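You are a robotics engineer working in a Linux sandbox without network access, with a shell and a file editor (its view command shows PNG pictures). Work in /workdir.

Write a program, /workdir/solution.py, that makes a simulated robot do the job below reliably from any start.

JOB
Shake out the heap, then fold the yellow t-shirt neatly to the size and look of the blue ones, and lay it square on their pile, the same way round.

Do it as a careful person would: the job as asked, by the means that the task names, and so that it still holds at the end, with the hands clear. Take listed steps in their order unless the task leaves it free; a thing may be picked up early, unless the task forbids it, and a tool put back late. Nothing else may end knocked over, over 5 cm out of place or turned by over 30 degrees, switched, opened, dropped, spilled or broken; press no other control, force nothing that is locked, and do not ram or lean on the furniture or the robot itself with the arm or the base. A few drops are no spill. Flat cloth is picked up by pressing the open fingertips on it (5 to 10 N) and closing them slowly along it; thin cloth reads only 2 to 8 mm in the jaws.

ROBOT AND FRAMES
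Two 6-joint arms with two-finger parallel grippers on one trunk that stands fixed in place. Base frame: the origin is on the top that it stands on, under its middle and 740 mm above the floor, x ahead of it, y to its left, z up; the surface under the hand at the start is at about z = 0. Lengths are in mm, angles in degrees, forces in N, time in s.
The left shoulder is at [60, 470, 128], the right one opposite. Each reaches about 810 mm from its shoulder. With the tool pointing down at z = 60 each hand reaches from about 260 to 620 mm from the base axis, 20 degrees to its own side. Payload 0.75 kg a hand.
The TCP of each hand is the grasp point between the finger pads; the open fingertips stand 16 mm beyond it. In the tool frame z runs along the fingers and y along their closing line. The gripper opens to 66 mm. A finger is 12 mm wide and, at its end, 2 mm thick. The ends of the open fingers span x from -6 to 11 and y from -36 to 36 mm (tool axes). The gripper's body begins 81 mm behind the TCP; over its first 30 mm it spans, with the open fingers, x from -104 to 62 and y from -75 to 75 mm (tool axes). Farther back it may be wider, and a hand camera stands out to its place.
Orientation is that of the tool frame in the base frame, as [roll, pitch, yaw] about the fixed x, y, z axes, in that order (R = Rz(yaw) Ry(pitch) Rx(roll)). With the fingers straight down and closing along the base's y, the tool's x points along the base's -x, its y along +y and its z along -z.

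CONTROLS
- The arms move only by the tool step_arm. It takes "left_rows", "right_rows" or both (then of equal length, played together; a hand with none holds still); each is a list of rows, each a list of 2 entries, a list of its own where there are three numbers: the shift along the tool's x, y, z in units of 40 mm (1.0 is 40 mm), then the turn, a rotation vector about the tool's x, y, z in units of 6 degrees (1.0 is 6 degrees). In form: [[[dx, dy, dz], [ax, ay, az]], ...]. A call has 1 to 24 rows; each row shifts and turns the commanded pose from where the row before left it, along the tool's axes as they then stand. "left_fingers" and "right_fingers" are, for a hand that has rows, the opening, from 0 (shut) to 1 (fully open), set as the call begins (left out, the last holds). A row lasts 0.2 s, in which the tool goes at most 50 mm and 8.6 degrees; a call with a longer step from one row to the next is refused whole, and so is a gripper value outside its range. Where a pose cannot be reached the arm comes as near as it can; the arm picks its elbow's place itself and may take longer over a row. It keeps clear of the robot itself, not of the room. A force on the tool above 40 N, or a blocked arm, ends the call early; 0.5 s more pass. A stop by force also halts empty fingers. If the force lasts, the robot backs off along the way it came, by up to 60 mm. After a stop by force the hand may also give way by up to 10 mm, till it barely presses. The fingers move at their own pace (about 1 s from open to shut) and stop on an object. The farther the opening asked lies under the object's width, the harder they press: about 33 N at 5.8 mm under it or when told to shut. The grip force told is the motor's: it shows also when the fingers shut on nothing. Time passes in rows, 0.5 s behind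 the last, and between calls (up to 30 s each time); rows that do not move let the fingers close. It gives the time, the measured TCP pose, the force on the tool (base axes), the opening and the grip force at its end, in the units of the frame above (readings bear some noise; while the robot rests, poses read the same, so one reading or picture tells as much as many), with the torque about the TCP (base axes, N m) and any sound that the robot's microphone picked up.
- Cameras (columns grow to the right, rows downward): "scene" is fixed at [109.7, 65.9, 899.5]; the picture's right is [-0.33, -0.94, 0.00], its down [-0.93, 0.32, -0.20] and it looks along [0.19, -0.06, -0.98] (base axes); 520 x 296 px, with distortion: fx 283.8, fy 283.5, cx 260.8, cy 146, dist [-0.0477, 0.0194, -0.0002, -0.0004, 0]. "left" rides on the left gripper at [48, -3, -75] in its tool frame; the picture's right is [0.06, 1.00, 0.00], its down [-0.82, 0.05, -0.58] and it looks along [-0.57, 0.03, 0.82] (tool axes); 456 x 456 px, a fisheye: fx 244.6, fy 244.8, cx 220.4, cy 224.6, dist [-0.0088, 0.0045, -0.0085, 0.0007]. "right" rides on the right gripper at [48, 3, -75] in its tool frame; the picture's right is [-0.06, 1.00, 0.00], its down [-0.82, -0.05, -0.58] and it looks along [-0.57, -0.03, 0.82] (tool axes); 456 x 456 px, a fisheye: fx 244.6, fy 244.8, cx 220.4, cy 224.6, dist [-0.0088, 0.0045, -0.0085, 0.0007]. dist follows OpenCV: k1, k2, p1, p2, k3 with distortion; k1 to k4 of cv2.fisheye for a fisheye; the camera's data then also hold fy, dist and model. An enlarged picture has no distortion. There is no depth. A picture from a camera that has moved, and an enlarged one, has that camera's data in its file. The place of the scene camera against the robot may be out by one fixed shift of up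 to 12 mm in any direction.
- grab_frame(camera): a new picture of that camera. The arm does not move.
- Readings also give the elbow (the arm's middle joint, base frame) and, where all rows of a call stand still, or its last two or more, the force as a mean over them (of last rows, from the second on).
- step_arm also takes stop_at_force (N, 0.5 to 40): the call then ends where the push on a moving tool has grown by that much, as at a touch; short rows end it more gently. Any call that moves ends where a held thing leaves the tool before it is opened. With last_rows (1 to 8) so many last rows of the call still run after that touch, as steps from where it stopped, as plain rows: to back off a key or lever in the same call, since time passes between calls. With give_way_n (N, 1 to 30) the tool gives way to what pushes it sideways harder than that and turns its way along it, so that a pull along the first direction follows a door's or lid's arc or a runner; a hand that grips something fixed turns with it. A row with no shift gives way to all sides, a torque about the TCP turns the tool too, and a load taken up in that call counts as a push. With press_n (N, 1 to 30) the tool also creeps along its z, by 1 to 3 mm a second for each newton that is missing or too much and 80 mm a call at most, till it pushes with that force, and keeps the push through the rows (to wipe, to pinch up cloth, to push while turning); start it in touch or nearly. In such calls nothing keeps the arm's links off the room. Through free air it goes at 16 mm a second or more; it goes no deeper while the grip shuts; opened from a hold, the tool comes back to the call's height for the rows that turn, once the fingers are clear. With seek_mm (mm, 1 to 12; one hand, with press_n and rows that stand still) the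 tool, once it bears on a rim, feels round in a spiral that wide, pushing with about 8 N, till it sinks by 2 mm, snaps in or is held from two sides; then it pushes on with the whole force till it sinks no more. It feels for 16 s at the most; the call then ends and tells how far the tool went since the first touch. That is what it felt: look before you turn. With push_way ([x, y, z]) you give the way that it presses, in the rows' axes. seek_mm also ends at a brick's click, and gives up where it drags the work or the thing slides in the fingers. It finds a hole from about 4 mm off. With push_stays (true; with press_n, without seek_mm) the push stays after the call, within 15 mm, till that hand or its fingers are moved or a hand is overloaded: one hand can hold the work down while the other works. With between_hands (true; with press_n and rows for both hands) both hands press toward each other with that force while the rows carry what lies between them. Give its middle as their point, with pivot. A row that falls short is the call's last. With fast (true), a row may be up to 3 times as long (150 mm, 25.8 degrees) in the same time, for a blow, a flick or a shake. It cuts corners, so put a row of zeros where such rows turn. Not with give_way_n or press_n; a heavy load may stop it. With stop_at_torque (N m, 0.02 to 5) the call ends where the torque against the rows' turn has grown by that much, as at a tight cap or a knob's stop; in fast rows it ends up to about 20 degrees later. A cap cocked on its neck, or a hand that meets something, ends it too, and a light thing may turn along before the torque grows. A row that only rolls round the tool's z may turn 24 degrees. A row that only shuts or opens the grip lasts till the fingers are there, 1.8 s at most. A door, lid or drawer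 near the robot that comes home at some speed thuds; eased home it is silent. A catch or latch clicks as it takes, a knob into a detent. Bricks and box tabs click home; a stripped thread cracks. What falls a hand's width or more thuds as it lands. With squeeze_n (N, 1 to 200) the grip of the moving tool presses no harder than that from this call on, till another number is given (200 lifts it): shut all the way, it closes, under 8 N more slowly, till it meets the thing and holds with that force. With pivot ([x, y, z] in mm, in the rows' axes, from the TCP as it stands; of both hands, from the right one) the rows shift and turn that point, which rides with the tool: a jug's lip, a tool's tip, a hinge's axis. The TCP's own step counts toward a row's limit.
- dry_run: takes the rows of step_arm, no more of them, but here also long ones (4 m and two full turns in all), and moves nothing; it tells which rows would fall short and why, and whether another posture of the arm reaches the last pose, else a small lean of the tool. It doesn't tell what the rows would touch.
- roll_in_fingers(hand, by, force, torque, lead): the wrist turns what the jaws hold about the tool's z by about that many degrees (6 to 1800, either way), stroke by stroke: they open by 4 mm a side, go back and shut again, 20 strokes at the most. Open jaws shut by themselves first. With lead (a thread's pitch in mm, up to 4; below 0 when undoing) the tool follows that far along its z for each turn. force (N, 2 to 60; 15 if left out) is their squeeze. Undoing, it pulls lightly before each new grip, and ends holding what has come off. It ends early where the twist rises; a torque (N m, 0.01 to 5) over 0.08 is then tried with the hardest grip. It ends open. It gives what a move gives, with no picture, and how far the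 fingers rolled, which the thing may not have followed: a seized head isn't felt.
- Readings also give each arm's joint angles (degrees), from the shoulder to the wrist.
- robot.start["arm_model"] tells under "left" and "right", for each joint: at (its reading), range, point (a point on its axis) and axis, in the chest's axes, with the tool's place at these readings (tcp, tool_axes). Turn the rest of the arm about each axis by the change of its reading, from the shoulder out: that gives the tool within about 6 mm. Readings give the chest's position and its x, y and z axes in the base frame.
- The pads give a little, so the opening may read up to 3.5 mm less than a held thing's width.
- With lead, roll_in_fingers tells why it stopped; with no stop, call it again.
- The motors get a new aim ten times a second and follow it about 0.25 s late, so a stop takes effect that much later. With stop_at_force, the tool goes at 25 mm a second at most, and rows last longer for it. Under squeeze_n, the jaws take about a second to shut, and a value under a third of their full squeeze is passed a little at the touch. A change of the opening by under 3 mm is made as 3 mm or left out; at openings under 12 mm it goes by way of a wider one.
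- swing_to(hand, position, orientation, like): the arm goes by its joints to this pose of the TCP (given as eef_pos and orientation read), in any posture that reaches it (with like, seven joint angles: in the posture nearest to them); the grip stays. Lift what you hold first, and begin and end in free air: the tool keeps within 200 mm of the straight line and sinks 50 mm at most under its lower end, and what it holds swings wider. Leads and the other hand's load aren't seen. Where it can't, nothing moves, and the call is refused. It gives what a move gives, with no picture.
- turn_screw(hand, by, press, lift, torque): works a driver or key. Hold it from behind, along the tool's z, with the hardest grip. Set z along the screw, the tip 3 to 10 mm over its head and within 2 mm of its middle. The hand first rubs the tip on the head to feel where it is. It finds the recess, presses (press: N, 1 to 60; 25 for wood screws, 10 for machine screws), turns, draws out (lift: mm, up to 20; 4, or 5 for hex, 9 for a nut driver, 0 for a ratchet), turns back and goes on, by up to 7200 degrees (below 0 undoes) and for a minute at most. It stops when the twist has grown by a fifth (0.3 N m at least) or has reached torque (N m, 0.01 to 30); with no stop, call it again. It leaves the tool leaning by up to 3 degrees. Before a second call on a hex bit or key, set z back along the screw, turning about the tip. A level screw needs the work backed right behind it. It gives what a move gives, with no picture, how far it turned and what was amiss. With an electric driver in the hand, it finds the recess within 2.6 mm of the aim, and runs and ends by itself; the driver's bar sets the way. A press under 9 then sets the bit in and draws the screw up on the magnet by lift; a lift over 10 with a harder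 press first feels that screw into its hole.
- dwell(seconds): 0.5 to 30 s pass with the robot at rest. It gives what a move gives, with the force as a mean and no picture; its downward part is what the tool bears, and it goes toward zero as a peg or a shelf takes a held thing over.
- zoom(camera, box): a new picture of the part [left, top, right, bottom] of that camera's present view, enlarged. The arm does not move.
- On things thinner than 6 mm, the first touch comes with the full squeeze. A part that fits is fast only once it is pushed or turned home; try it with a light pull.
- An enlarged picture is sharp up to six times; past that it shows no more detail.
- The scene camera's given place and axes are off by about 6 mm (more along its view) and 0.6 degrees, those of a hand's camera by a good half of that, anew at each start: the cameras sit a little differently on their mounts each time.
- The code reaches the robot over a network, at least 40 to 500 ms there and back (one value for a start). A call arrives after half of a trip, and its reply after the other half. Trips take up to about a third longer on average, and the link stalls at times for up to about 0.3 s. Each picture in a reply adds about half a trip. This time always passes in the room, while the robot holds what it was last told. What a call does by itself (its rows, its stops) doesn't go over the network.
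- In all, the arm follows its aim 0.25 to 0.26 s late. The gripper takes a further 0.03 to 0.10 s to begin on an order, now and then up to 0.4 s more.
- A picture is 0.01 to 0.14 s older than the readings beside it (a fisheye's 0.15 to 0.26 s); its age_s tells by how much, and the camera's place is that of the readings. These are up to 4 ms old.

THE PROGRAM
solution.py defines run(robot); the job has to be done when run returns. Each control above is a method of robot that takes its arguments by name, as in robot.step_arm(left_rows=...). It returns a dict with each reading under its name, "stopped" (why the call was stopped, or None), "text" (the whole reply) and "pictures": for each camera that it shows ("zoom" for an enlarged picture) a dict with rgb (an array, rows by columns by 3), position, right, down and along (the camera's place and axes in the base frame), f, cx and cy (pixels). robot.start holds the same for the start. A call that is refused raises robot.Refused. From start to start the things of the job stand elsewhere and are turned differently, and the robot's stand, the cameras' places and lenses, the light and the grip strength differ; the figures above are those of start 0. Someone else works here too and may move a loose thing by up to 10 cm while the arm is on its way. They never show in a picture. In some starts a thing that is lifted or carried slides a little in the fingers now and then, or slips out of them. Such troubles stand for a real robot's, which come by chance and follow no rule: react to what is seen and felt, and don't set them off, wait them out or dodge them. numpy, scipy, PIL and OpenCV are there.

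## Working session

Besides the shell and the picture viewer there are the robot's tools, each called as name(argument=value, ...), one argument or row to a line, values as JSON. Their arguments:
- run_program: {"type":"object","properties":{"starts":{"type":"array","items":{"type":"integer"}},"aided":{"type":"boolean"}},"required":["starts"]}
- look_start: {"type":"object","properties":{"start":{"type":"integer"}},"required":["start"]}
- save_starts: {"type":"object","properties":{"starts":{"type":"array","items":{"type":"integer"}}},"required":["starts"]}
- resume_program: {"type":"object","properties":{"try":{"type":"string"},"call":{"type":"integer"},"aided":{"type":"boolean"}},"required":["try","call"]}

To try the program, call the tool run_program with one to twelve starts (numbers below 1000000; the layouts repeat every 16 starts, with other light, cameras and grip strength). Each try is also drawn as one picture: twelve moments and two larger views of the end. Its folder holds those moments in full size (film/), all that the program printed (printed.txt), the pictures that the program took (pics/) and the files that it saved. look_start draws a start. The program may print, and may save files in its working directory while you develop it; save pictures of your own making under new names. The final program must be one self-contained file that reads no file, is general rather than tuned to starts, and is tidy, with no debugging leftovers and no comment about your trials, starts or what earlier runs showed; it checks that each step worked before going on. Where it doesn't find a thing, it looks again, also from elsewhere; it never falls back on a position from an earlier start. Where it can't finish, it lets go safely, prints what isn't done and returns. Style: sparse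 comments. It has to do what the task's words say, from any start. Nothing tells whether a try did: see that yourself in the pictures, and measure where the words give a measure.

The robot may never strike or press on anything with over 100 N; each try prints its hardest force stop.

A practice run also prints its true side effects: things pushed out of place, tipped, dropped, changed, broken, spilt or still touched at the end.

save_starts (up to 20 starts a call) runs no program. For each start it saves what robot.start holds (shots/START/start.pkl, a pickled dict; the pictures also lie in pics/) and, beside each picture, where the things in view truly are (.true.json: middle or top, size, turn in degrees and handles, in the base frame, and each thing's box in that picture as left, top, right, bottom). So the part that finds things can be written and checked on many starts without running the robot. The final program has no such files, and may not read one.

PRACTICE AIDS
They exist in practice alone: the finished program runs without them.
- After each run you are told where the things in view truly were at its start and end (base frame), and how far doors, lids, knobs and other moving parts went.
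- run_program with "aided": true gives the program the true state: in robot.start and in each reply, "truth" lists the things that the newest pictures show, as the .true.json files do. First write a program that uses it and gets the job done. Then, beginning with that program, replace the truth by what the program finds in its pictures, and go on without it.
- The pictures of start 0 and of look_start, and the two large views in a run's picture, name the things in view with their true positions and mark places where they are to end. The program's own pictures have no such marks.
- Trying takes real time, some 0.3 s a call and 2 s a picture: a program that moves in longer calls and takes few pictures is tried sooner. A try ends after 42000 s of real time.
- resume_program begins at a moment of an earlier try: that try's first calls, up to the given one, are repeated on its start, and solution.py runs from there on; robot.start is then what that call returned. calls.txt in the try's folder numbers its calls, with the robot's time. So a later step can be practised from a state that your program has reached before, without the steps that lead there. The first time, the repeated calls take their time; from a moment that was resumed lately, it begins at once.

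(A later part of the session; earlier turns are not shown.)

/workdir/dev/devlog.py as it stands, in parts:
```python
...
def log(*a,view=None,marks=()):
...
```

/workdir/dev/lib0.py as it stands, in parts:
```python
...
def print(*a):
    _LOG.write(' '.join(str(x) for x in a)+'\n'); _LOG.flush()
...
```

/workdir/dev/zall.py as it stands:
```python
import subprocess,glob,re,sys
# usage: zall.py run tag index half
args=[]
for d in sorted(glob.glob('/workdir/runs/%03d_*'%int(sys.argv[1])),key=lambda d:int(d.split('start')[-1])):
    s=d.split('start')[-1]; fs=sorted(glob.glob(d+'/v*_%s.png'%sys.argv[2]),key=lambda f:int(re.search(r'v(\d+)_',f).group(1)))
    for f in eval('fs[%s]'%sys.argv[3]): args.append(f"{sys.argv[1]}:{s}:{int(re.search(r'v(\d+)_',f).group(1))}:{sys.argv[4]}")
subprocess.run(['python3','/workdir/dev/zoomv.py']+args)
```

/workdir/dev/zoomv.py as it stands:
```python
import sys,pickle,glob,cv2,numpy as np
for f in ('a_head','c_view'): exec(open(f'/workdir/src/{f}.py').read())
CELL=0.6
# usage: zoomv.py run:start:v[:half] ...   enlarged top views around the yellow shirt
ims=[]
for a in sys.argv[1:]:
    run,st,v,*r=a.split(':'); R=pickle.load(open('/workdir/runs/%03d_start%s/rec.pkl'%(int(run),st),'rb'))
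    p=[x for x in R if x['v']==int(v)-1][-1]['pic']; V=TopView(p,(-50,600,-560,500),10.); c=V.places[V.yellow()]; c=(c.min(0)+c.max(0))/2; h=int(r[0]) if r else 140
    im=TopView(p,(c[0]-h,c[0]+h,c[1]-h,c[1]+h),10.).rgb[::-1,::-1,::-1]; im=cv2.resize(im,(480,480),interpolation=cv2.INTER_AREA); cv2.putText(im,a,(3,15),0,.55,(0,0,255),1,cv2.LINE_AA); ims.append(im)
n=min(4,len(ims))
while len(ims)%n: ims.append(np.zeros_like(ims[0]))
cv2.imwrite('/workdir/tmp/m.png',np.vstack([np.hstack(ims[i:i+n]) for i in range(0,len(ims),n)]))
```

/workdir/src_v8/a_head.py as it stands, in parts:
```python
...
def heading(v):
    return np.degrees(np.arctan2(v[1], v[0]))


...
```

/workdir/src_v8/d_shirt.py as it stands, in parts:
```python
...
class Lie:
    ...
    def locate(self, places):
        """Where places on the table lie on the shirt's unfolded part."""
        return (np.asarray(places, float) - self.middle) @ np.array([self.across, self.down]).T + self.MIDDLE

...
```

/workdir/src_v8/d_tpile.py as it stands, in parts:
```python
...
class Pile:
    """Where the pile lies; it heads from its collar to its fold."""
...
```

```bash
cd /workdir; python3 dev/story.py 45 | cut -c1-220; python3 dev/zall.py 45 laid : 150
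```

```text
== 129 end t 339.5 
   v02 t3 fit0.353 -- (204,21,231,0,1) w3.5 rope443 w3.5 
   v06 t66 fit0.932 -- (178,96,218,45,43) lay361 w3.2/2.6 
   v10 t105 fit0.921 -U (248,39,265,1,124) lay359 w2.9/4.2 
   v14 t136 fit0.974 F- (254,20,269,-2,139) lay368 STOP:stopped in row 1 (right hand): the held  w3.8/3.8 
   v18 t170 fit0.969 FU (253,24,269,-3,129) lay386 w3.2/2.6 
   v22 t201 fit0.973 F- (245,101,276,1,83) w3.2 
   t232 <v25> strip 436 [173, 164, 167] 6.7 w3.8/3.2 
   t266 <v33> half 223 [175, 174] 1.3 -70 push 90 246 30 
   t285 <v37> half 223 [175, 174] 1.5 -70 w6.7/5.8 
   t322 <v43> laid [0.41 0.42 0.71 0.77 0.24 0.21 0.57] [([302.0, -175.0, 31.0], 23 push 270 252 -30
== 130 end t 426.8 
   v02 t3 fit0.397 -- (299,-111,211,180,-0) w3.6 rope432 w7.6 
   v06 t66 fit0.955 -- (206,97,357,271,100) w3.9 rope414 w3.9 
   v10 t122 fit0.952 -- (196,111,2,266,85) w2.5 rope431 w3.1 
   v14 t177 fit0.713 -- (88,68,78,180,0) w4.5 rope348 w3.1 
   v18 t232 fit0.682 -- (50,56,272,359,0) w7.3 rope427 w3.9 
   v22 t298 fit0.613 -- (70,81,100,180,1) w8.4 rope336 w3.4 
   v26 t362 fit0.624 -- (234,87,260,180,0) STOP:stopped in row 1 (left hand): the held t w3.1 rope394 w4.2 
   v30 t424 fit0.823 -U (184,88,141,133,55)
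== 131 end t 232.0 
   v02 t2 fit0.416 -- (193,-76,199,180,0) w3.0 rope454 w3.0 
   v06 t55 fit0.923 -- (228,110,203,49,58) lay353 STOP:stopped in row 1 (right hand): the held  w3.2/2.1 
   v10 t82 fit0.953 FU (258,121,266,359,127) lay378 w3.0/2.3 !the right hand has not got all the cloth 
   v14 t99 fit0.962 FU (260,117,268,-4,125) lay377 w3.4/6.7 
   v18 t126 fit0.97 F- (248,138,278,-0,82) w3.0 
   t146 <v21> strip 434 [168, 163, 166] 1.7 w2.9/2.9 
   t173 <v29> half 224 [175, 173] 1.6 -78 push 90 84 -5 
   t186 <v33> half 224 [175, 172] 1.7 -78 w6.5/7.4 
   t220 <v40> laid [0.51 0.68 0.75 0.36 0.24 0.42 0.25] [([299.0, -219.0, 31.0], 14 push 270 84 8
== 132 end t 254.5 
   v02 t2 fit0.0 -- (191,169,295,181,12) w2.5 rope433 w3.8 
   v06 t54 fit0.959 -- (135,108,224,42,44) lay360 w2.1/3.8 
   v10 t79 fit0.95 FU (222,66,264,1,136) lay381 w2.9/6.7 
   v14 t108 fit0.972 F- (222,120,280,-2,80) lay364 w3.1/2.7 
   v18 t133 fit0.97 FU (227,61,270,358,134) lay377 w2.9/2.3 !the right hand has not got all the cloth 
   v22 t150 fit0.958 FU (223,60,270,-2,115) lay379 w3.1/3.4 
   v26 t176 fit0.981 F- (209,109,280,361,74) lay364 w3.1/2.9 
   v30 t201 fit0.967 FU (210,68,274,355,119) lay370 w3.1/7.3 
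   v34 t230 fit0.982 F- (219,118,281,359,86) w3.1 
   t253 <v37> strip 444 [172, 155, 162] 14.2
== 133 end t 245.2 
   v02 t3 fit0.357 -- (142,67,236,-0,0) w3.1 rope449 w3.1 
   v06 t60 fit0.946 -- (178,95,218,46,50) lay361 STOP:stopped in row 1 (right hand): the held  w3.4/3.1 
   v10 t92 fit0.963 FU (260,25,270,357,143) lay387 w3.1/3.4 
   v14 t121 fit0.963 F- (247,109,278,0,93) w2.9 
   t144 <v17> strip 441 [186, 180, 176] 1.5 w3.1/2.6 
   t172 <v25> half 226 [195, 192] 2.1 -80 push 90 168 25 
   t189 <v29> half 226 [195, 192] 1.7 -80 w6.2/5.7 
   t231 <v36> laid [0.59 0.7  0.49 0.33 0.29 0.11 0.46] [([304.0, -184.0, 31.0], 20 push 270 168 -20
== 134 end t 366.4 
   v02 t2 fit0.348 -- (198,82,42,180,0) w3.5 rope413 w7.7 
   v06 t64 fit0.788 -- (187,92,6,250,35) w7.7 rope425 w8.0 
   v10 t122 fit0.713 -- (97,65,339,288,0) w3.5 rope423 w2.6 
   v14 t174 fit0.866 -U (196,95,217,47,53) lay351 w2.6/8.0 
   v18 t208 fit0.95 F- (267,65,265,361,132) lay353 w3.2/3.5 
   v22 t233 fit0.966 FU (253,52,267,-2,126) lay378 w3.5/3.5 
   v26 t257 fit0.976 F- (246,113,276,360,77) w2.9 
   t278 <v29> strip 429 [179, 171, 160] 2.6 w3.8/3.2 
   t305 <v37> half 216 [182, 176] 1.3 -84 push 90 138 41 
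   t320 <v41> half 216 [182, 176] 1.9 -84 w6.1/6.4 
   t354 <v48> laid [0.24 0.07 0.53 0.23 0.45 0.32 0.46] [([301.0, -190.0, 31.0], 19 push 270 138 -37
== 135 end t 240.2 
   v02 t3 fit0.405 -- (220,46,221,360,0) w4.4 rope414 w3.9 
   v06 t54 fit0.91 -- (153,97,224,47,54) lay357 w3.1/3.6 
   v10 t87 fit0.963 FU (234,32,267,-1,134) lay384 w7.0/2.3 !the right hand has not got all the cloth 
   v14 t106 fit0.965 FU (239,29,267,-5,136) lay388 w7.8/3.4 
   v18 t134 fit0.966 F- (233,115,278,0,86) w3.1 
   t155 <v21> strip 443 [181, 178, 177] 3.5 w3.4/3.4 
   t177 <v29> half 223 [184, 186] 0.8 -74 push 90 240 -7 
   t192 <v33> half 223 [185, 186] 1.4 -74 w7.0/6.5 
   t226 <v40> laid [0.78 0.76 0.6  0.62 0.28 0.11 0.17] [([259.0, -175.0, 31.0], 6. push 270 252 8
== 136 end t 238.7 
   v02 t3 fit0.36 -- (187,67,232,0,-0) w7.8 rope444 w3.5 
   v06 t65 fit0.936 -- (164,97,219,45,42) lay361 w3.2/2.8 
   v10 t94 fit0.946 FU (237,106,263,2,130) lay379 w7.4/7.1 
   v14 t123 fit0.965 F- (243,104,274,361,90) w3.5 
   t151 <v17> strip 431 [191, 174, 162] 2.8 w3.2/3.7 
   t177 <v25> half 214 [194, 179] 7.3 -81 push 90 132 -40 !right hand out of reach, approached as far 
   t192 <v29> half 215 [194, 179] 7.1 -81 w6.4/7.6 
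   t224 <v35> laid [0.67 0.64 0.63 0.02 0.11 0.84 0.25] [([246.0, -174.0, 31.0], 0. push 270 126 30
== 138 end t 331.3 
   v02 t3 fit0.0 -- (71,85,311,355,16) w7.7 rope459 w2.9 
   v06 t69 fit0.958 -- (188,117,215,41,45) lay361 w2.0/3.2 
   v10 t96 fit0.97 FU (263,67,266,-2,137) lay378 w3.2/3.1 
   v14 t120 fit0.976 F- (244,115,278,-1,77) lay366 w3.2/3.1 
   v18 t146 fit0.98 FU (249,88,273,355,125) lay375 w7.0/3.4 
   v22 t176 fit0.979 F- (251,114,278,-1,82) w3.1 
   t199 <v25> strip 444 [176, 158, 163] 6.1 w3.1/3.1 
   t223 <v33> half 223 [182, 172] 1.3 -79 push 90 138 -29 
   t238 <v37> half 225 [182, 173] 1.5 -79 !the left hand has not got all the cloth w38.4/39.1 
   t254 <v40> half 224 [180, 170] 2.2 -79 
   t254 <v43> half 223 [180, 170] 2.1 -79 !the left hand has not got all the cloth w37.9/38.6 
   t270 <v46> half 224 [181, 169] 1.8 -80 
   t270 <v49> half 224 [181, 170] 2.1 -80 w3.1/7.1 
   t317 <v57> laid [1.84 2.03 1.02 2.42 0.48 0.63 0.76] [([267.0, -182.0, 31.0], -5 push 270 138 29
== 139 end t 235.8 
   v02 t3 fit0.349 -- (201,33,233,0,-0) w3.1 rope435 w4.0 
   v06 t55 fit0.938 -- (183,105,222,43,65) lay360 w2.7/7.3 
   v10 t86 fit0.958 FU (248,38,266,358,126) lay384 STOP:stopped in row 5 (left hand): the held t w3.2/3.2 
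   v14 t112 fit0.973 F- (246,120,277,1,87) w6.8 
   t141 <v17> strip 435 [179, 175, 169] 1.7 w3.6/2.9 
   t170 <v25> half 217 [180, 182] 0.7 -75 push 90 228 27 
   t186 <v29> half 217 [179, 182] 0.7 -75 w6.1/5.6 
   t222 <v36> laid [0.51 0.63 0.76 0.64 0.17 0.32 0.14] [([302.0, -190.0, 31.0], 15 push 270 234 -21
== 142 end t 283.3 
   v02 t3 fit0.392 -- (303,4,49,-0,0) w3.8 rope423 w4.0 
   v06 t61 fit0.952 -- (200,100,354,271,96) lay422 w3.5/3.5 
   v10 t96 fit0.945 -- (178,118,213,50,58) lay347 STOP:stopped in row 1 (right hand): the held  w3.5/3.2 
   v14 t126 fit0.943 FU (244,47,260,3,141) lay376 w3.0/3.2 
   v18 t154 fit0.975 F- (247,125,276,1,94) w3.0 
   t178 <v21> strip 435 [184, 169, 167] 3.8 w2.8/3.5 
   t208 <v29> half 217 [186, 175] 3.8 -81 push 90 156 19 
   t224 <v33> half 215 [186, 175] 1.1 -81 w6.5/6.2 
   t269 <v40> laid [0.54 0.36 0.66 0.59 0.36 0.   0.26] [([311.0, -195.0, 31.0], 11 push 270 156 -14
== 143 end t 271.6 
   v02 t3 fit0.35 -- (321,-34,57,-0,0) w3.9 rope448 w3.1 
   v06 t54 fit0.892 -- (227,82,212,44,39) lay353 w3.4/7.3 
   v10 t88 fit0.963 FU (274,73,271,357,138) lay381 w3.4/7.5 
   v14 t116 fit0.972 F- (266,102,278,0,86) w3.4 
   t138 <v17> strip 436 [172, 158, 170] 5.6 w3.1/3.4 
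   t162 <v25> half 214 [177, 176] 1.0 -79 push 90 126 4 
   t178 <v29> half 213 [177, 176] 1.0 -79 !the left hand has not got all the cloth w37.2/39.5 
   t192 <v32> half 214 [177, 172] 1.5 -80 
   t192 <v35> half 214 [177, 172] 0.9 -80 !the left hand has not got all the cloth w37.2/38.2 
   t208 <v38> half 214 [177, 171] 1.4 -80 
   t208 <v41> half 214 [177, 171] 1.4 -80 w3.1/6.8 
   t248 <v48> laid [0.45 0.65 0.95 0.18 0.41 0.63 0.14] [([235.0, -167.0, 31.0], 2. push 270 126 8 push 270 18 -5
```

View /workdir/tmp/m.png

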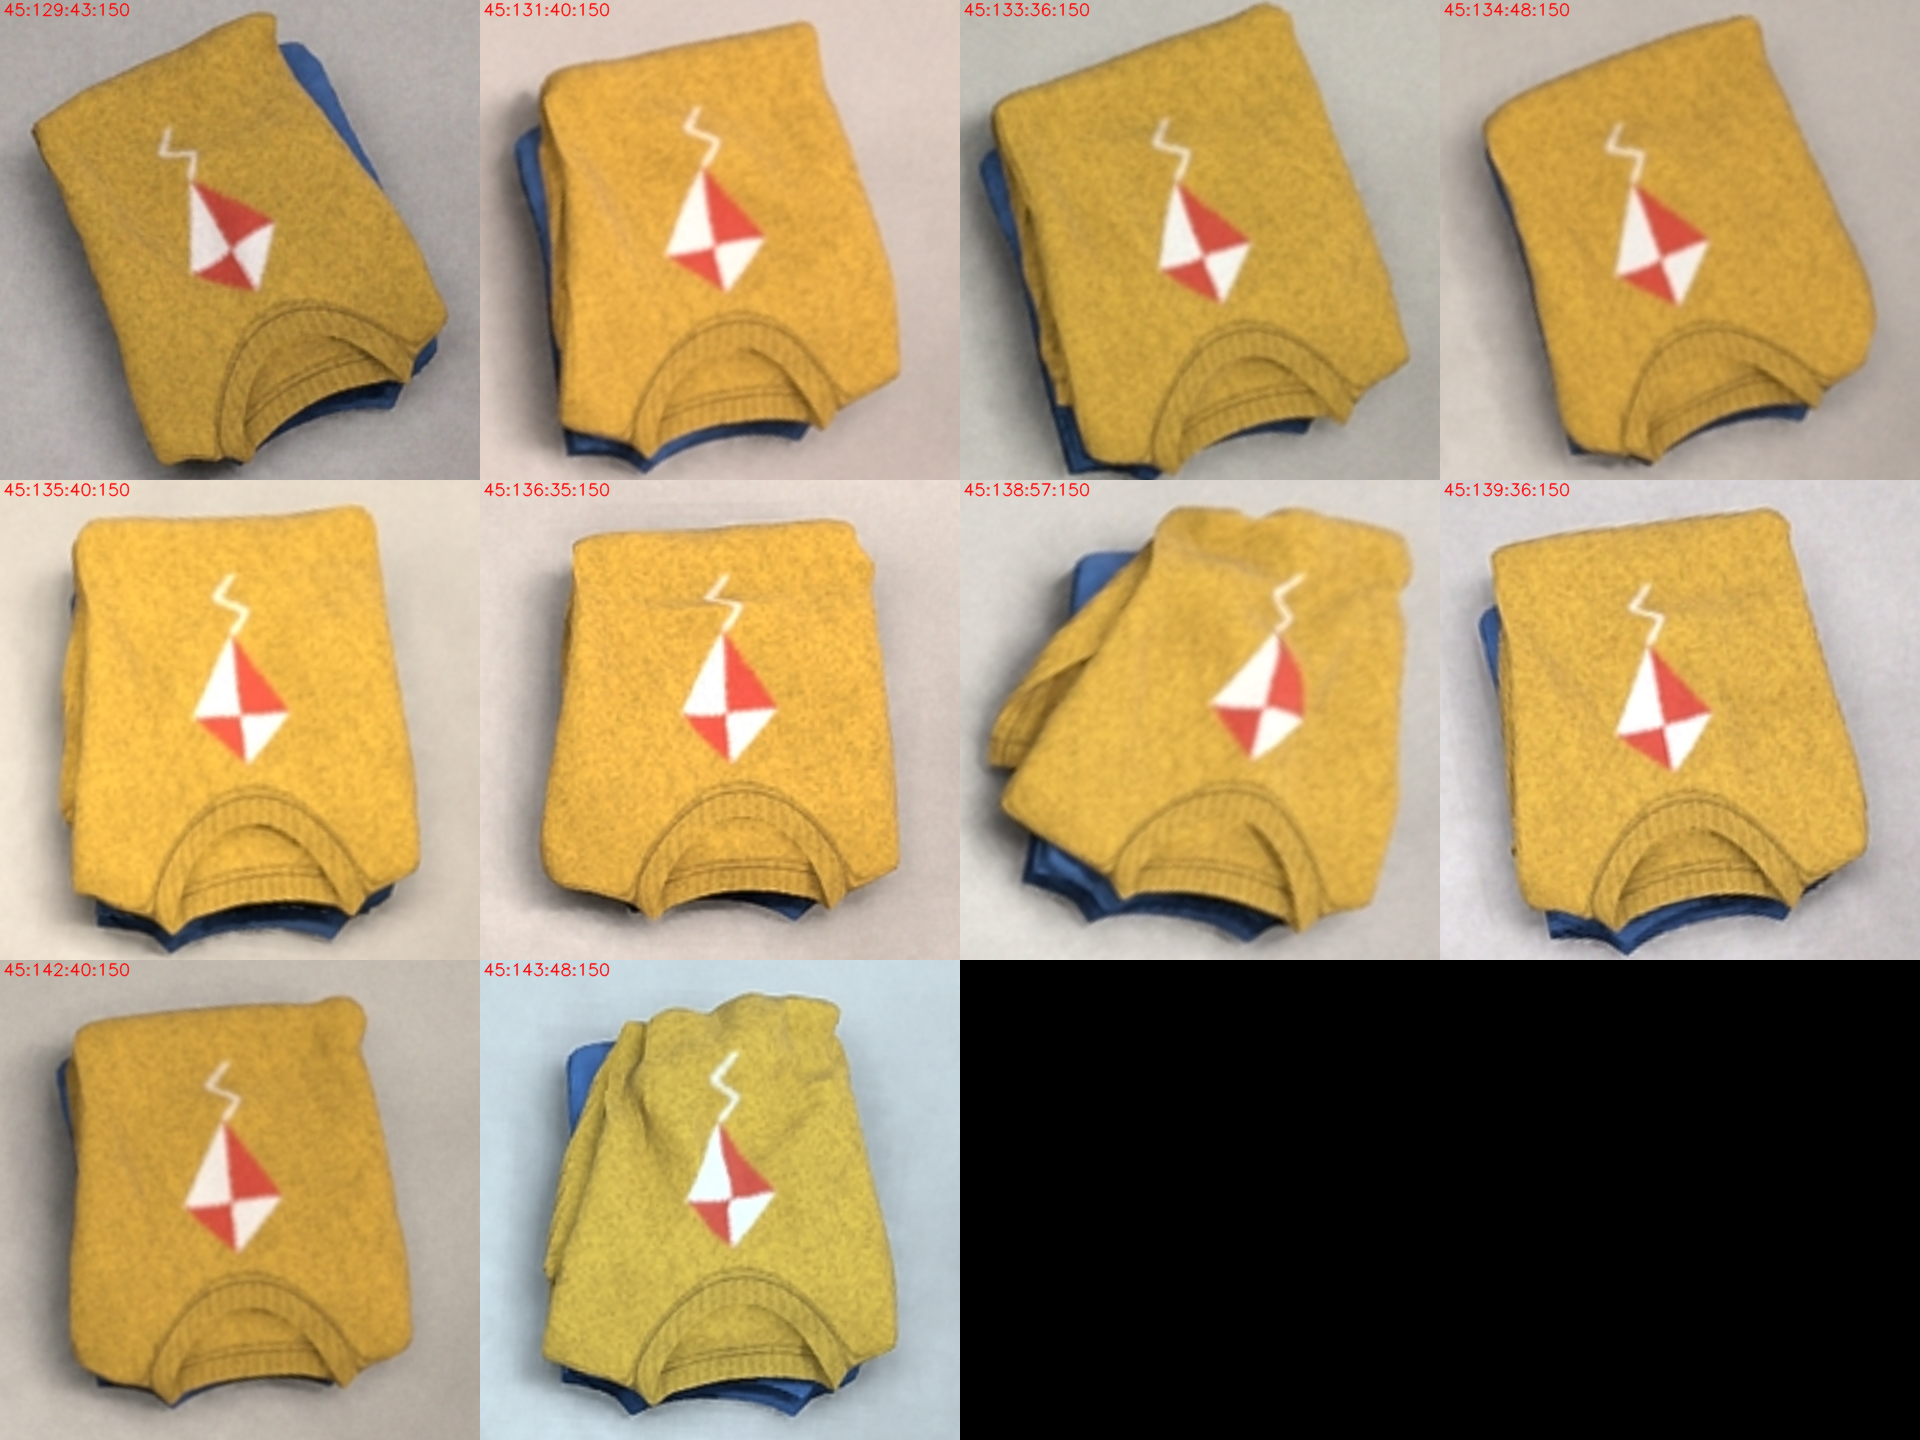

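```bash
cd /workdir && cat > dev/hem.py <<'E'
import sys,glob,re,ast,numpy as np
for f in sorted(glob.glob('/workdir/src/*.py')): exec(open(f).read())
for run in sys.argv[1:]:
 for d in sorted(glob.glob('/workdir/runs/%03d_*'%int(run)),key=lambda d:int(d.split('start')[-1])):
    L=open(d+'/log.txt').read().split('\n'); tag=''; out=[]; P=None
    for l in L:
        m=re.match(r'<v\d+> (strip|dragged|half|held|laid)',l)
        if m: tag=m.group(1)
        if '> sight' in l and tag=='half': tag='hang'
        m=re.search(r'\[\(\[([-\d.]+), ([-\d.]+), 31.0\], ([-\d.]+)\)',l)
        if m: P=Pile(*map(float,m.groups()))
        if l.startswith('    truth') and tag:
            T=ast.literal_eval(l[10:]); C=np.array(T['own_corners'],float); N=np.array(T['neck'],float); K=np.array(T['corners'],float)
            if tag in('hang','laid'):
                c=np.c_[P.locate(C[:,:2]),C[:,2]]; n=P.locate(N[:2]); k=np.c_[P.locate(K[:,:2]),K[:,2]]
            else:
                F=Pile(*N[:2],heading(K[:,:2].mean(0)-N[:2])); c=np.c_[F.locate(C[:,:2]),C[:,2]]; n=None
            h=c[:2][np.argsort(c[:2,1])].round().astype(int).tolist()
            if tag=='laid': out.append(f"\n      laid hem {h} sleeves {c[2:].round().astype(int).tolist()} neck {n.round()} corners {k[:,:2].round().astype(int).tolist()} top {T['top_z']}")
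            elif tag!='held' and not (out and out[-1].startswith(tag)): out.append(f"{tag} {h}"+(f" neck {n.round()}" if n is not None else ''))
    print(d.split('start')[-1],*out)
E
python3 dev/hem.py 44 45; python3 dev/hem.py 41 | grep laid; python3 dev/vs.py 45 138,143 'half|sight|held' 260 -14: 4
```

```text
112 strip [[413, -3, 16], [421, 17, 15]] dragged [[322, -11, 156], [320, 17, 186]] half [[7, -38, 7], [-8, -4, 4]] hang [[-125, -36, 69], [-107, 16, 86]] neck [-148.  -16.] 
      laid hem [[-105, -40, 46], [-67, 25, 60]] sleeves [[-39, -40, 62], [-29, 55, 53]] neck [-104.   -7.] corners [[96, -84], [107, 78], [-87, 96], [-102, -89]] top 76
129 strip [[409, 4, 8], [409, 41, 23]] dragged [[326, -1, 165], [322, 38, 177]] half [[9, -13, 8], [1, 25, 6]] hang [[-110, -46, 90], [-116, 20, 89]] neck [-156.  -10.] 
      laid hem [[-65, -49, 49], [-65, 33, 57]] sleeves [[-54, -48, 62], [-28, 29, 50]] neck [-101.   -3.] corners [[111, -61], [108, 94], [-102, 98], [-88, -89]] top 78
130
131 strip [[416, -7, 12], [421, 18, 11]] dragged [[323, -13, 160], [329, 24, 178]] half [[25, -17, 12], [12, 22, 7]] hang [[-129, -23, 94], [-120, 44, 93]] neck [-154.    0.] 
      laid hem [[-66, -40, 45], [-58, 50, 48]] sleeves [[-38, -40, 62], [-35, 39, 49]] neck [-98.   2.] corners [[121, -91], [126, 68], [-78, 100], [-95, -97]] top 77
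132 strip [[410, -8, 7], [419, 44, 14]]
133 strip [[417, -23, 19], [420, 17, 16]] dragged [[320, -27, 159], [326, 20, 176]] half [[11, -42, 5], [5, 33, 6]] hang [[-135, -75, 87], [-120, 60, 89]] neck [-147.   -1.] 
      laid hem [[-55, -125, 14], [-59, 76, 47]] sleeves [[-45, -34, 61], [-35, -11, 52]] neck [-102.  -11.] corners [[125, -95], [120, 75], [-87, 86], [-96, -109]] top 71
134 strip [[403, -8, 6], [421, 36, 15]] dragged [[331, -5, 150], [334, 43, 181]] half [[12, -20, 12], [1, 39, 13]] hang [[-118, -48, 86], [-105, 29, 82]] neck [-152.    1.] 
      laid hem [[-72, -64, 47], [-71, 32, 46]] sleeves [[-51, -50, 65], [-22, 16, 49]] neck [-101.   -0.] corners [[110, -82], [110, 85], [-88, 93], [-99, -80]] top 78
135 strip [[413, -12, 17], [426, 33, 17]] dragged [[323, -17, 162], [324, 46, 190]] half [[16, -43, 6], [-6, 33, 6]] hang [[-118, -50, 77], [-129, 54, 89]] neck [-151.   -0.] 
      laid hem [[-80, -60, 47], [-59, 68, 47]] sleeves [[-36, -28, 57], [-27, 33, 50]] neck [-99.  -3.] corners [[115, -85], [122, 85], [-82, 106], [-96, -89]] top 74
136 strip [[404, -9, 12], [411, -1, 16]] dragged [[331, -16, 166], [328, 3, 177]] half [[4, -16, 8], [-5, 4, 5]] hang [[-121, -34, 76], [-116, 35, 73]] neck [-153.  -15.] 
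      laid hem [[-96, -38, 49], [-81, 44, 53]] sleeves [[-77, -20, 58], [-36, 41, 54]] neck [-105.  -11.] corners [[106, -68], [93, 92], [-103, 98], [-94, -99]] top 72
138 strip [[412, -29, 7], [414, 34, 13]] dragged [[340, -26, 163], [334, 35, 177]] half [[18, -36, 21], [6, 26, 8]] hang [[-130, -60, 87], [-113, 66, 75]] neck [-168.  -33.] 
      laid hem [[-64, -59, 48], [-24, 114, 18]] sleeves [[-79, 10, 44], [-17, 13, 46]] neck [-99. -10.] corners [[129, 35], [-60, 114], [-99, -98], [116, -93]] top 80
139 strip [[409, -15, 11], [419, 28, 17]] dragged [[320, -18, 156], [324, 41, 186]] half [[5, -24, 4], [-7, 30, 6]] hang [[-123, -82, 68], [-122, 25, 83]] neck [-151.  -12.] 
      laid hem [[-90, -98, 42], [-50, 54, 59]] sleeves [[-57, -28, 63], [-35, 13, 48]] neck [-96.  -0.] corners [[102, -103], [129, 69], [-78, 100], [-99, -96]] top 72
142 strip [[414, -9, 7], [416, 27, 13]] dragged [[337, -21, 158], [333, 22, 178]] half [[10, -40, 12], [-4, 4, 5]] hang [[-116, -42, 83], [-123, 33, 78]] neck [-141.  -24.] 
      laid hem [[-89, -32, 47], [-78, 54, 45]] sleeves [[-48, -22, 59], [-32, 43, 50]] neck [-106.    2.] corners [[100, -84], [113, 73], [-81, 104], [-107, -82]] top 77
143 strip [[409, -5, 13], [419, 46, 19]] dragged [[316, -21, 168], [328, 44, 189]] half [[9, -27, 11], [-12, 24, 5]] hang [[-95, -72, 67], [-126, 51, 66]] neck [-159.  -30.] 
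      laid hem [[-70, -74, 49], [-53, 82, 45]] sleeves [[-71, -35, 43], [-50, 31, 58]] neck [-99. -13.] corners [[113, -71], [111, 54], [-83, 107], [-87, -100]] top 90
      laid hem [[-79, -22, 45], [-62, 1, 43]] sleeves [[-47, -36, 65], [-47, 34, 57]] neck [-99.   3.] corners [[107, -73], [111, 72], [-85, 89], [-99, -76]] top 79
      laid hem [[-101, -34, 48], [-80, -30, 55]] sleeves [[-42, -61, 63], [-50, 22, 53]] neck [-98. -11.] corners [[105, -65], [101, 77], [-84, 87], [-86, -94]] top 78
      laid hem [[-74, -84, 43], [-74, 1, 47]] sleeves [[-42, -43, 63], [-32, 12, 52]] neck [-95.   6.] corners [[111, 78], [-88, 91], [-93, -96], [112, -78]] top 77
      laid hem [[-62, -19, 56], [-73, 69, 46]] sleeves [[-68, -16, 58], [-50, 48, 49]] neck [-94. -18.] corners [[119, -68], [110, 80], [-90, 108], [-82, -106]] top 77
      laid hem [[-70, -28, 59], [-74, 17, 55]] sleeves [[-59, -51, 63], [-50, 44, 53]] neck [-96.   2.] corners [[117, 71], [-89, 99], [-90, -96], [114, -62]] top 77
      laid hem [[-94, -26, 54], [-87, 26, 48]] sleeves [[-46, -55, 69], [-64, 37, 62]] neck [-98.   8.] corners [[104, -67], [108, 76], [-112, 62], [-93, -96]] top 78
      laid hem [[-75, -68, 44], [-71, -1, 48]] sleeves [[-48, -44, 63], [-45, 21, 56]] neck [-94.  -5.] corners [[114, -72], [109, 83], [-84, 90], [-82, -106]] top 79
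      laid hem [[-93, -59, 46], [-86, 15, 50]] sleeves [[-39, -34, 66], [-31, 23, 51]] neck [-100.   -2.] corners [[108, -74], [113, 72], [-92, 88], [-89, -103]] top 76
      laid hem [[-84, -28, 44], [-75, 46, 44]] sleeves [[-71, -25, 65], [-60, 34, 59]] neck [-99.   3.] corners [[104, -71], [106, 77], [-90, 100], [-99, -89]] top 77
      laid hem [[-86, -28, 46], [-80, 11, 47]] sleeves [[-48, -60, 67], [-61, 37, 56]] neck [-101.   10.] corners [[101, -72], [110, 70], [-97, 90], [-97, -95]] top 77
      laid hem [[-72, -37, 52], [-76, 58, 47]] sleeves [[-50, -24, 70], [-53, -5, 47]] neck [-96.   3.] corners [[116, 74], [-72, 107], [-84, -106], [120, -56]] top 80
      laid hem [[-103, -37, 46], [-98, -14, 45]] sleeves [[-61, -61, 69], [-54, 33, 60]] neck [-109.  -12.] corners [[95, -77], [89, 66], [-99, 73], [-102, -100]] top 80
(1572, 1940, 3)
```

View /workdir/tmp/m.png

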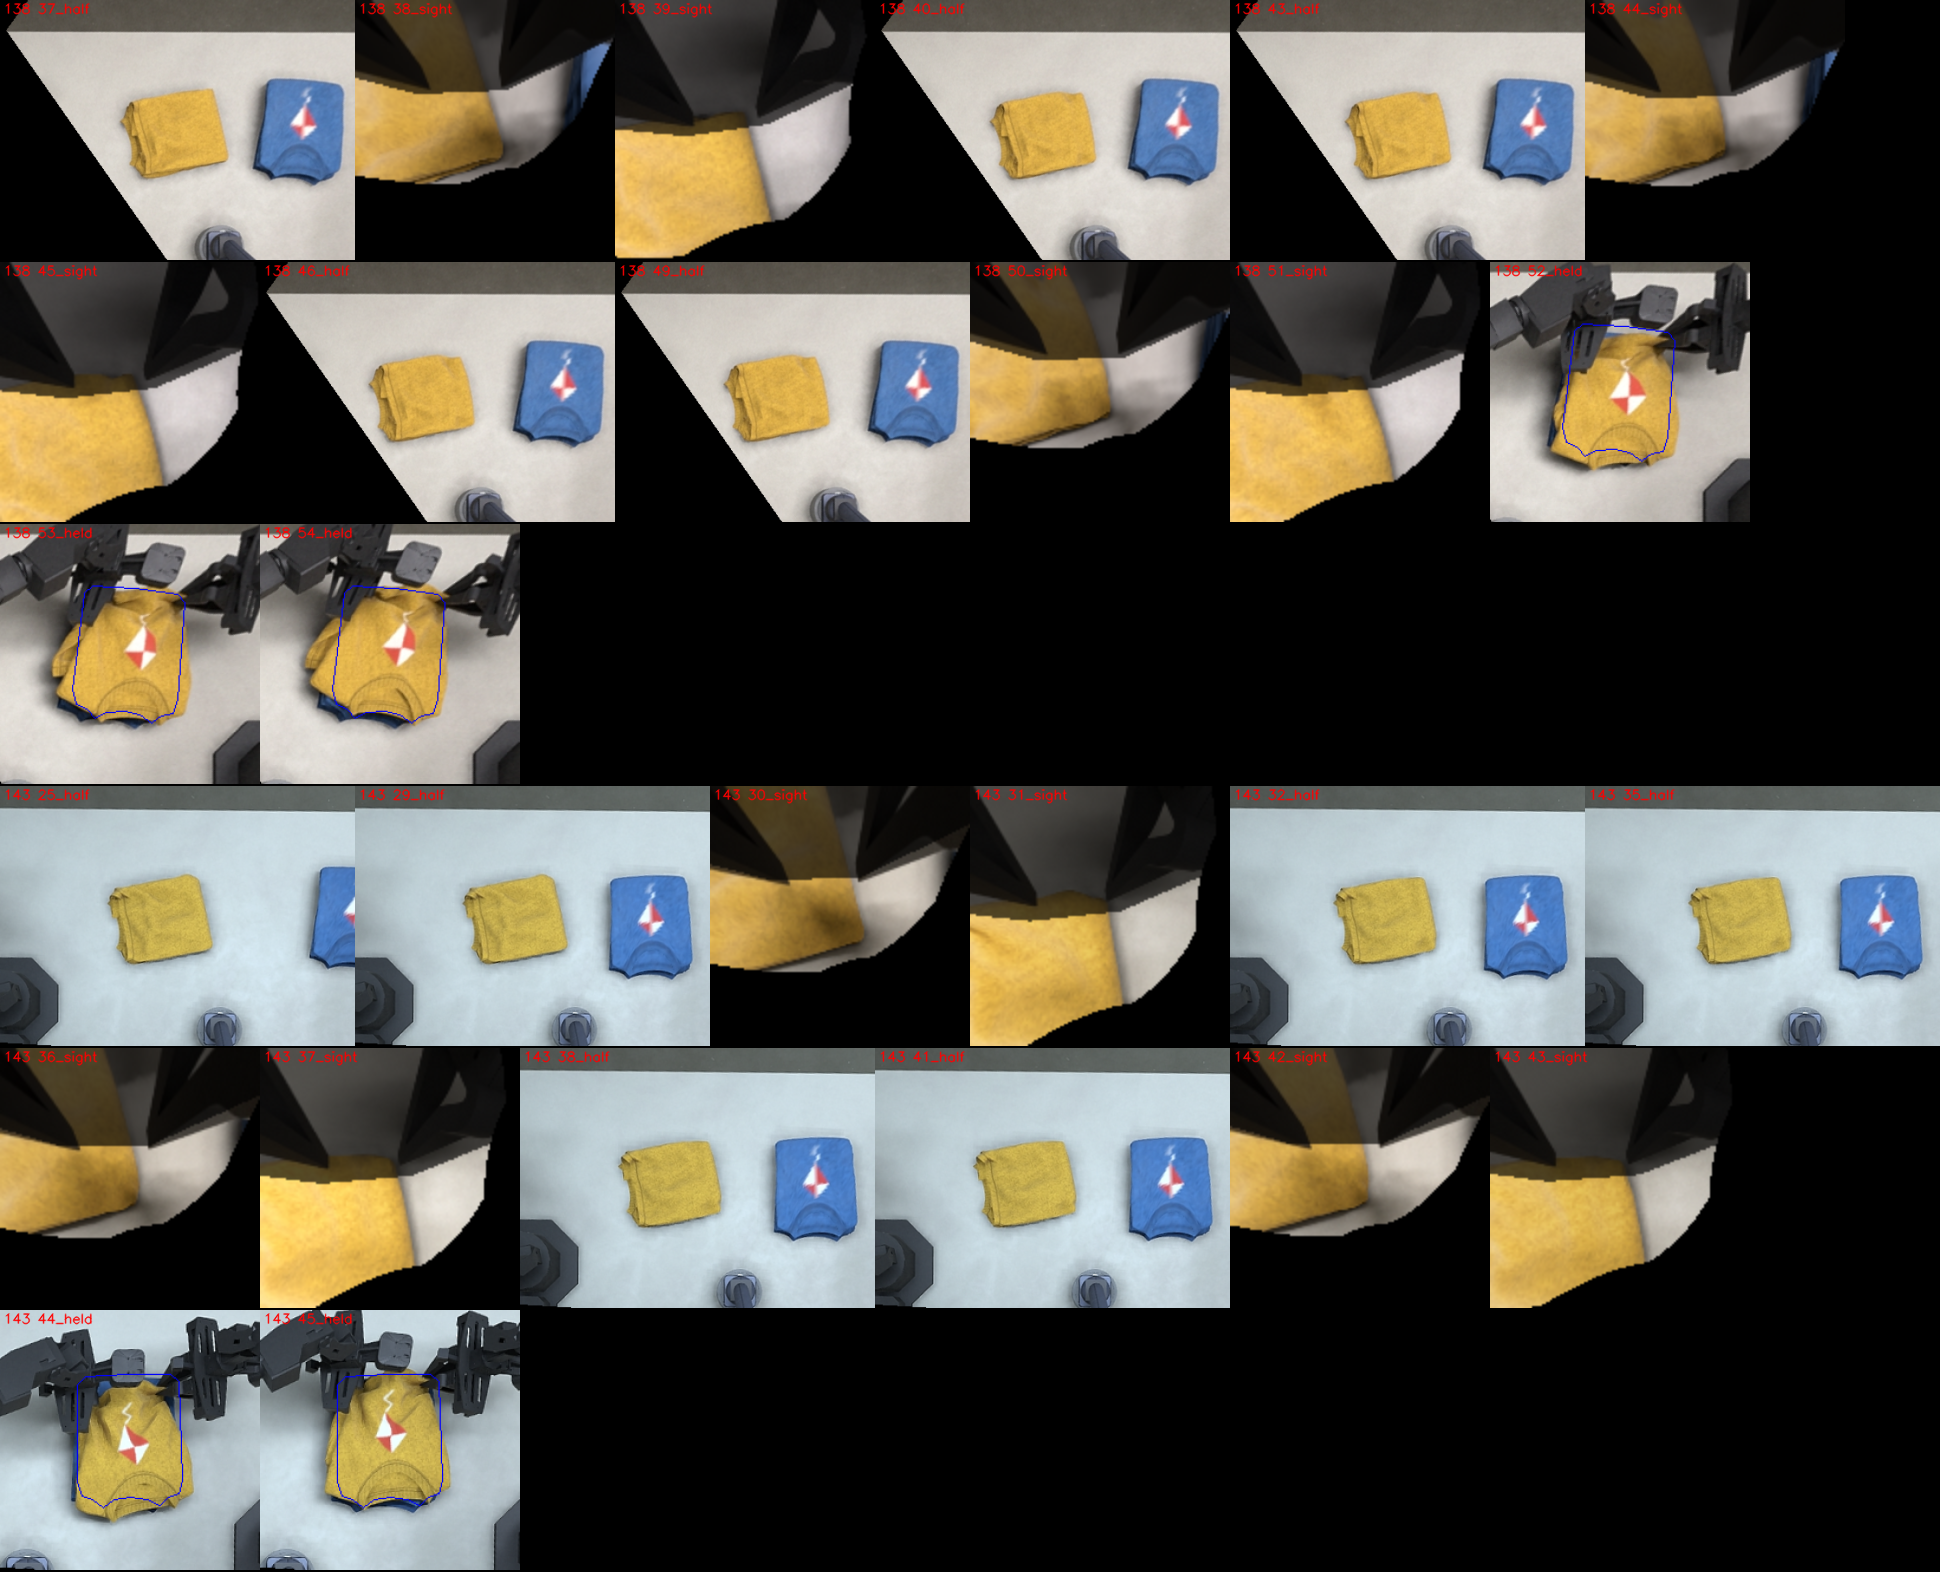

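```bash
cd /workdir && for s in 138 143 139; do echo == $s; sed -n '/> strip/,/> held/p' runs/045_start$s/log.txt | grep -v 'truth\|pile\|bare' | grep 'sight\|end\| P \|SETB\|half' | cut -c1-175; done; python3 dev/zoomv.py 45:138:25:240 45:138:37:140 45:143:17:240 45:143:29:140 45:139:17:240 45:139:29:140 45:132:37:240 45:133:29:140
```

```text
== 138
end {'left': (array([237., -95.]), -20, array([29.,  2.])), 'right': (array([336., -88.]), 8, array([-28.,   8.]))} 98
<v26> sight left [237. -95.] [ 5.84587135 -2.41366694] 0.969 [-15.2   1.5   3.4]
<v27> sight right [336. -88.] [ 1.89258716 -2.10193098] 0.981 [-2.  -0.3  2.4]
  [104 t=206.3 +22] 4r P L[210 -95  22] F[-2 -1 10] w45.1 g0.1 R[339 -90  19] F[2 1 2] w46.2 g0.1 
  [105 t=207.5 +22] 3r P L[210 -95  22] F[-1  0  7] w45.2 g0.0 R[338 -89  16] F[ 5  1 12] w46.4 g0.5 
  [106 t=209.2 +37] 5r P L[213 -78  17] F[  0 -13   5] w3.1 g31.1 R[333 -69  15] F[-6 -6  4] w3.2 g31.0 
<v33> half 223 [182, 172] 1.3 -79
<v37> half 225 [182, 173] 1.5 -79
end {'left': (array([236., -14.]), 11, array([24., 17.])), 'right': (array([345.,  12.]), 11, array([-29.,   6.]))} 101
<v38> sight left [236. -14.] [4.40879504 5.70635841] 0.991 [-21.    4.    3.4]
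<v39> sight right [345.  12.] [-0.10471444 -5.99908617] 0.999 [-3.9  1.8  2.4]
  [132 t=245.7 +29] 4r P L[204 -17  21] F[ 0 -2  3] w46.1 g0.1 R[349  18  18] F[8 6 8] w45.9 g0.1 
  [133 t=247.0 +26] 3r P L[204 -17  20] F[ 0 -7 10] w45.2 g0.1 R[349  18  18] F[8 7 9] w46.1 g0.0 
  [134 t=248.7 +40] 5r P L[201   5  18] F[  1 -10   5] w3.9 g30.8 R[343  39  18] F[ -8 -11   3] w7.5 g31.0 
SETBACK the left hand has not got all the cloth
<v40> half 224 [180, 170] 2.2 -79
<v43> half 223 [180, 170] 2.1 -79
end {'left': (array([232.,   2.]), 11, array([24., 17.])), 'right': (array([340.,  23.]), 11, array([-29.,   7.]))} 101
<v44> sight left [232.   2.] [ 1.9951281  -0.13951295] 0.994 [-25.5  -1.8   3.4]
<v45> sight right [340.  23.] [0. 0.] 0.997 [-3.8  7.8  2.4]
  [145 t=262.2 +26] 4r P L[199  -5  24] F[ 0 -2  2] w45.9 g0.1 R[344  30  20] F[1 0 3] w46.4 g0.0 
  [146 t=263.6 +23] 3r P L[200  -4  20] F[-2 -7 11] w45.2 g0.0 R[344  30  19] F[ 7  3 12] w46.6 g0.7 
  [147 t=265.2 +35] 5r P L[197  18  16] F[  1 -10   5] w3.6 g31.1 R[339  52  17] F[-4 -7  5] w7.1 g30.9 
SETBACK the left hand has not got all the cloth
<v46> half 224 [181, 169] 1.8 -80
<v49> half 224 [181, 170] 2.1 -80
end {'left': (array([229.,  15.]), 10, array([25., 16.])), 'right': (array([337.,  38.]), 10, array([-29.,   7.]))} 100
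<v50> sight left [229.  15.] [0. 0.] 0.995 [-27.4  -1.6   3.4]
<v51> sight right [337.  38.] [6.03399098 1.89498095] 0.997 [-3.8  7.8  2.4]
  [158 t=278.8 +18] 4r P L[196  11  22] F[-1 -3  2] w46.6 g0.0 R[334  41  19] F[ 1 -1  6] w46.2 g0.3 
  [159 t=280.0 +17] 3r P L[196  12  20] F[-3 -4 11] w45.6 g0.0 R[334  40  19] F[ 6  4 11] w46.2 g0.8 
  [160 t=281.7 +26] 5r P L[195  34  16] F[ 1 -8  4] w3.1 g30.7 R[330  63  18] F[ -7 -10   5] w7.5 g30.6 
== 143
end {'left': (array([ 241., -106.]), -24, array([30., -0.])), 'right': (array([ 347., -101.]), 7, array([-28.,   9.]))} 97
<v18> sight left [ 241. -106.] [  3.64856834 -10.13350626] 0.987 [-27.2   3.9   3.6]
<v19> sight right [ 347. -101.] [-2.  0.] 0.989 [-22.6  17.1   2.1]
  [77 t=145.6 +14] 4r P L[205 -96  26] F[ 0 -3  9] w44.5 g0.0 R[332 -86  19] F[2 2 2] w46.0 g0.1 
  [78 t=146.8 +17] 3r P L[205 -96  26] F[ 0 -4 10] w44.5 g0.0 R[331 -85  17] F[ 6  1 12] w46.3 g0.1 
  [79 t=148.4 +38] 5r P L[204 -79  22] F[  0 -10   5] w3.4 g20.8 R[325 -64  15] F[-5 -7  4] w3.4 g21.2 
<v25> half 214 [177, 176] 1.0 -79
<v29> half 213 [177, 176] 1.0 -79
end {'left': (array([232.,  23.]), 11, array([24., 17.])), 'right': (array([345.,  47.]), 11, array([-29.,   7.]))} 101
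<v30> sight left [232.  23.] [ 0.83707768 11.9707686 ] 0.993 [-30.8  14.    3.6]
<v31> sight right [345.  47.] [-1.99725907 -0.10467191] 0.997 [-20.6  17.1   2.1]
  [105 t=185.3 +34] 4r P L[194  21  25] F[-2 -4 11] w45.0 g0.1 R[337  60  23] F[ 5  3 10] w46.3 g0.8 
  [106 t=186.9 +43] 5r P L[192  42  22] F[ 1 -9  6] w3.1 g21.3 R[333  83  22] F[-6 -9  5] w7.5 g21.5 
SETBACK the left hand has not got all the cloth
<v32> half 214 [177, 172] 1.5 -80
<v35> half 214 [177, 172] 0.9 -80
end {'left': (array([230.,  34.]), 10, array([25., 17.])), 'right': (array([340.,  55.]), 10, array([-29.,   7.]))} 100
<v36> sight left [230.  34.] [ 1.99878165 -0.06979899] 0.993 [-31.6   2.    3.6]
<v37> sight right [340.  55.] [-1.99878165 -0.06979899] 0.996 [-18.6  17.2   2.1]
  [117 t=200.6 +32] 4r P L[190  31  25] F[-2 -5 10] w45.2 g0.1 R[334  68  23] F[2 0 9] w46.8 g0.7 
  [118 t=202.4 +111] 5r P L[188  54  22] F[ 2 -9  4] w3.1 g20.8 R[329  91  21] F[ -6 -12   4] w7.5 g21.1 
SETBACK the left hand has not got all the cloth
<v38> half 214 [177, 171] 1.4 -80
<v41> half 214 [177, 171] 1.4 -80
end {'left': (array([228.,  45.]), 10, array([25., 16.])), 'right': (array([337.,  67.]), 10, array([-29.,   7.]))} 100
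<v42> sight left [228.  45.] [ 1.99969539 -0.03490481] 0.992 [-33.6   2.1   3.6]
<v43> sight right [337.  67.] [-1.2246468e-16 -2.0000000e+00] 0.998 [-16.6  17.3   2.1]
  [129 t=215.7 +33] 4r P L[188  43  25] F[-3 -4  9] w45.2 g0.1 R[330  79  24] F[ -8 -14   9] w46.5 g0.3 
  [130 t=217.3 +37] 5r P L[186  66  22] F[ 1 -9  6] w3.1 g21.6 R[325 103  22] F[ -7 -11   4] w7.3 g21.4 
== 139
end {'left': (array([225., -93.]), -22, array([30.,  1.])), 'right': (array([329., -82.]), 7, array([-28.,   9.]))} 97
<v18> sight left [225. -93.] [1.2246468e-16 2.0000000e+00] 0.881 [-7.6 -6.1  1.3]
<v19> sight right [329. -82.] [ 1.92988576 -4.03429559] 0.984 [-10.1  -9.9   2.2]
  [77 t=148.6 +30] 4r P L[ 210 -103   26] F[ 0  9 10] w45.1 g0.1 R[325 -92  21] F[1 1 3] w46.1 g0.0 
  [78 t=149.8 +22] 3r P L[ 210 -103   26] F[-2 12  8] w45.1 g0.0 R[324 -92  20] F[ 6  1 12] w46.4 g0.7 
  [79 t=151.4 +37] 5r P L[211 -87  23] F[  0 -11   7] w3.8 g32.8 R[318 -70  18] F[-6 -7  4] w3.0 g33.3 
<v25> half 217 [180, 182] 0.7 -75
<v29> half 217 [179, 182] 0.7 -75
end {'left': (array([227.,  -4.]), 15, array([23., 19.])), 'right': (array([345.,  25.]), 15, array([-29.,   5.]))} 105
<v30> sight left [227.  -4.] [-3.92958115  4.06920041] 0.963 [-7.6 -8.1  1.3]
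<v31> sight right [345.  25.] [2.4492936e-16 4.0000000e+00] 0.995 [-12.1  -5.9   2.2]
  [105 t=194.1 +37] 4r P L[218 -21  25] F[-2 -3 10] w44.7 g0.1 R[343  12  21] F[ 8  6 10] w45.8 g0.1 
  [106 t=195.7 +47] 5r P L[216  -4  27] F[  3 -11   7] w6.4 g32.8 R[337  33  22] F[ -7 -12   5] w6.0 g33.3 
```

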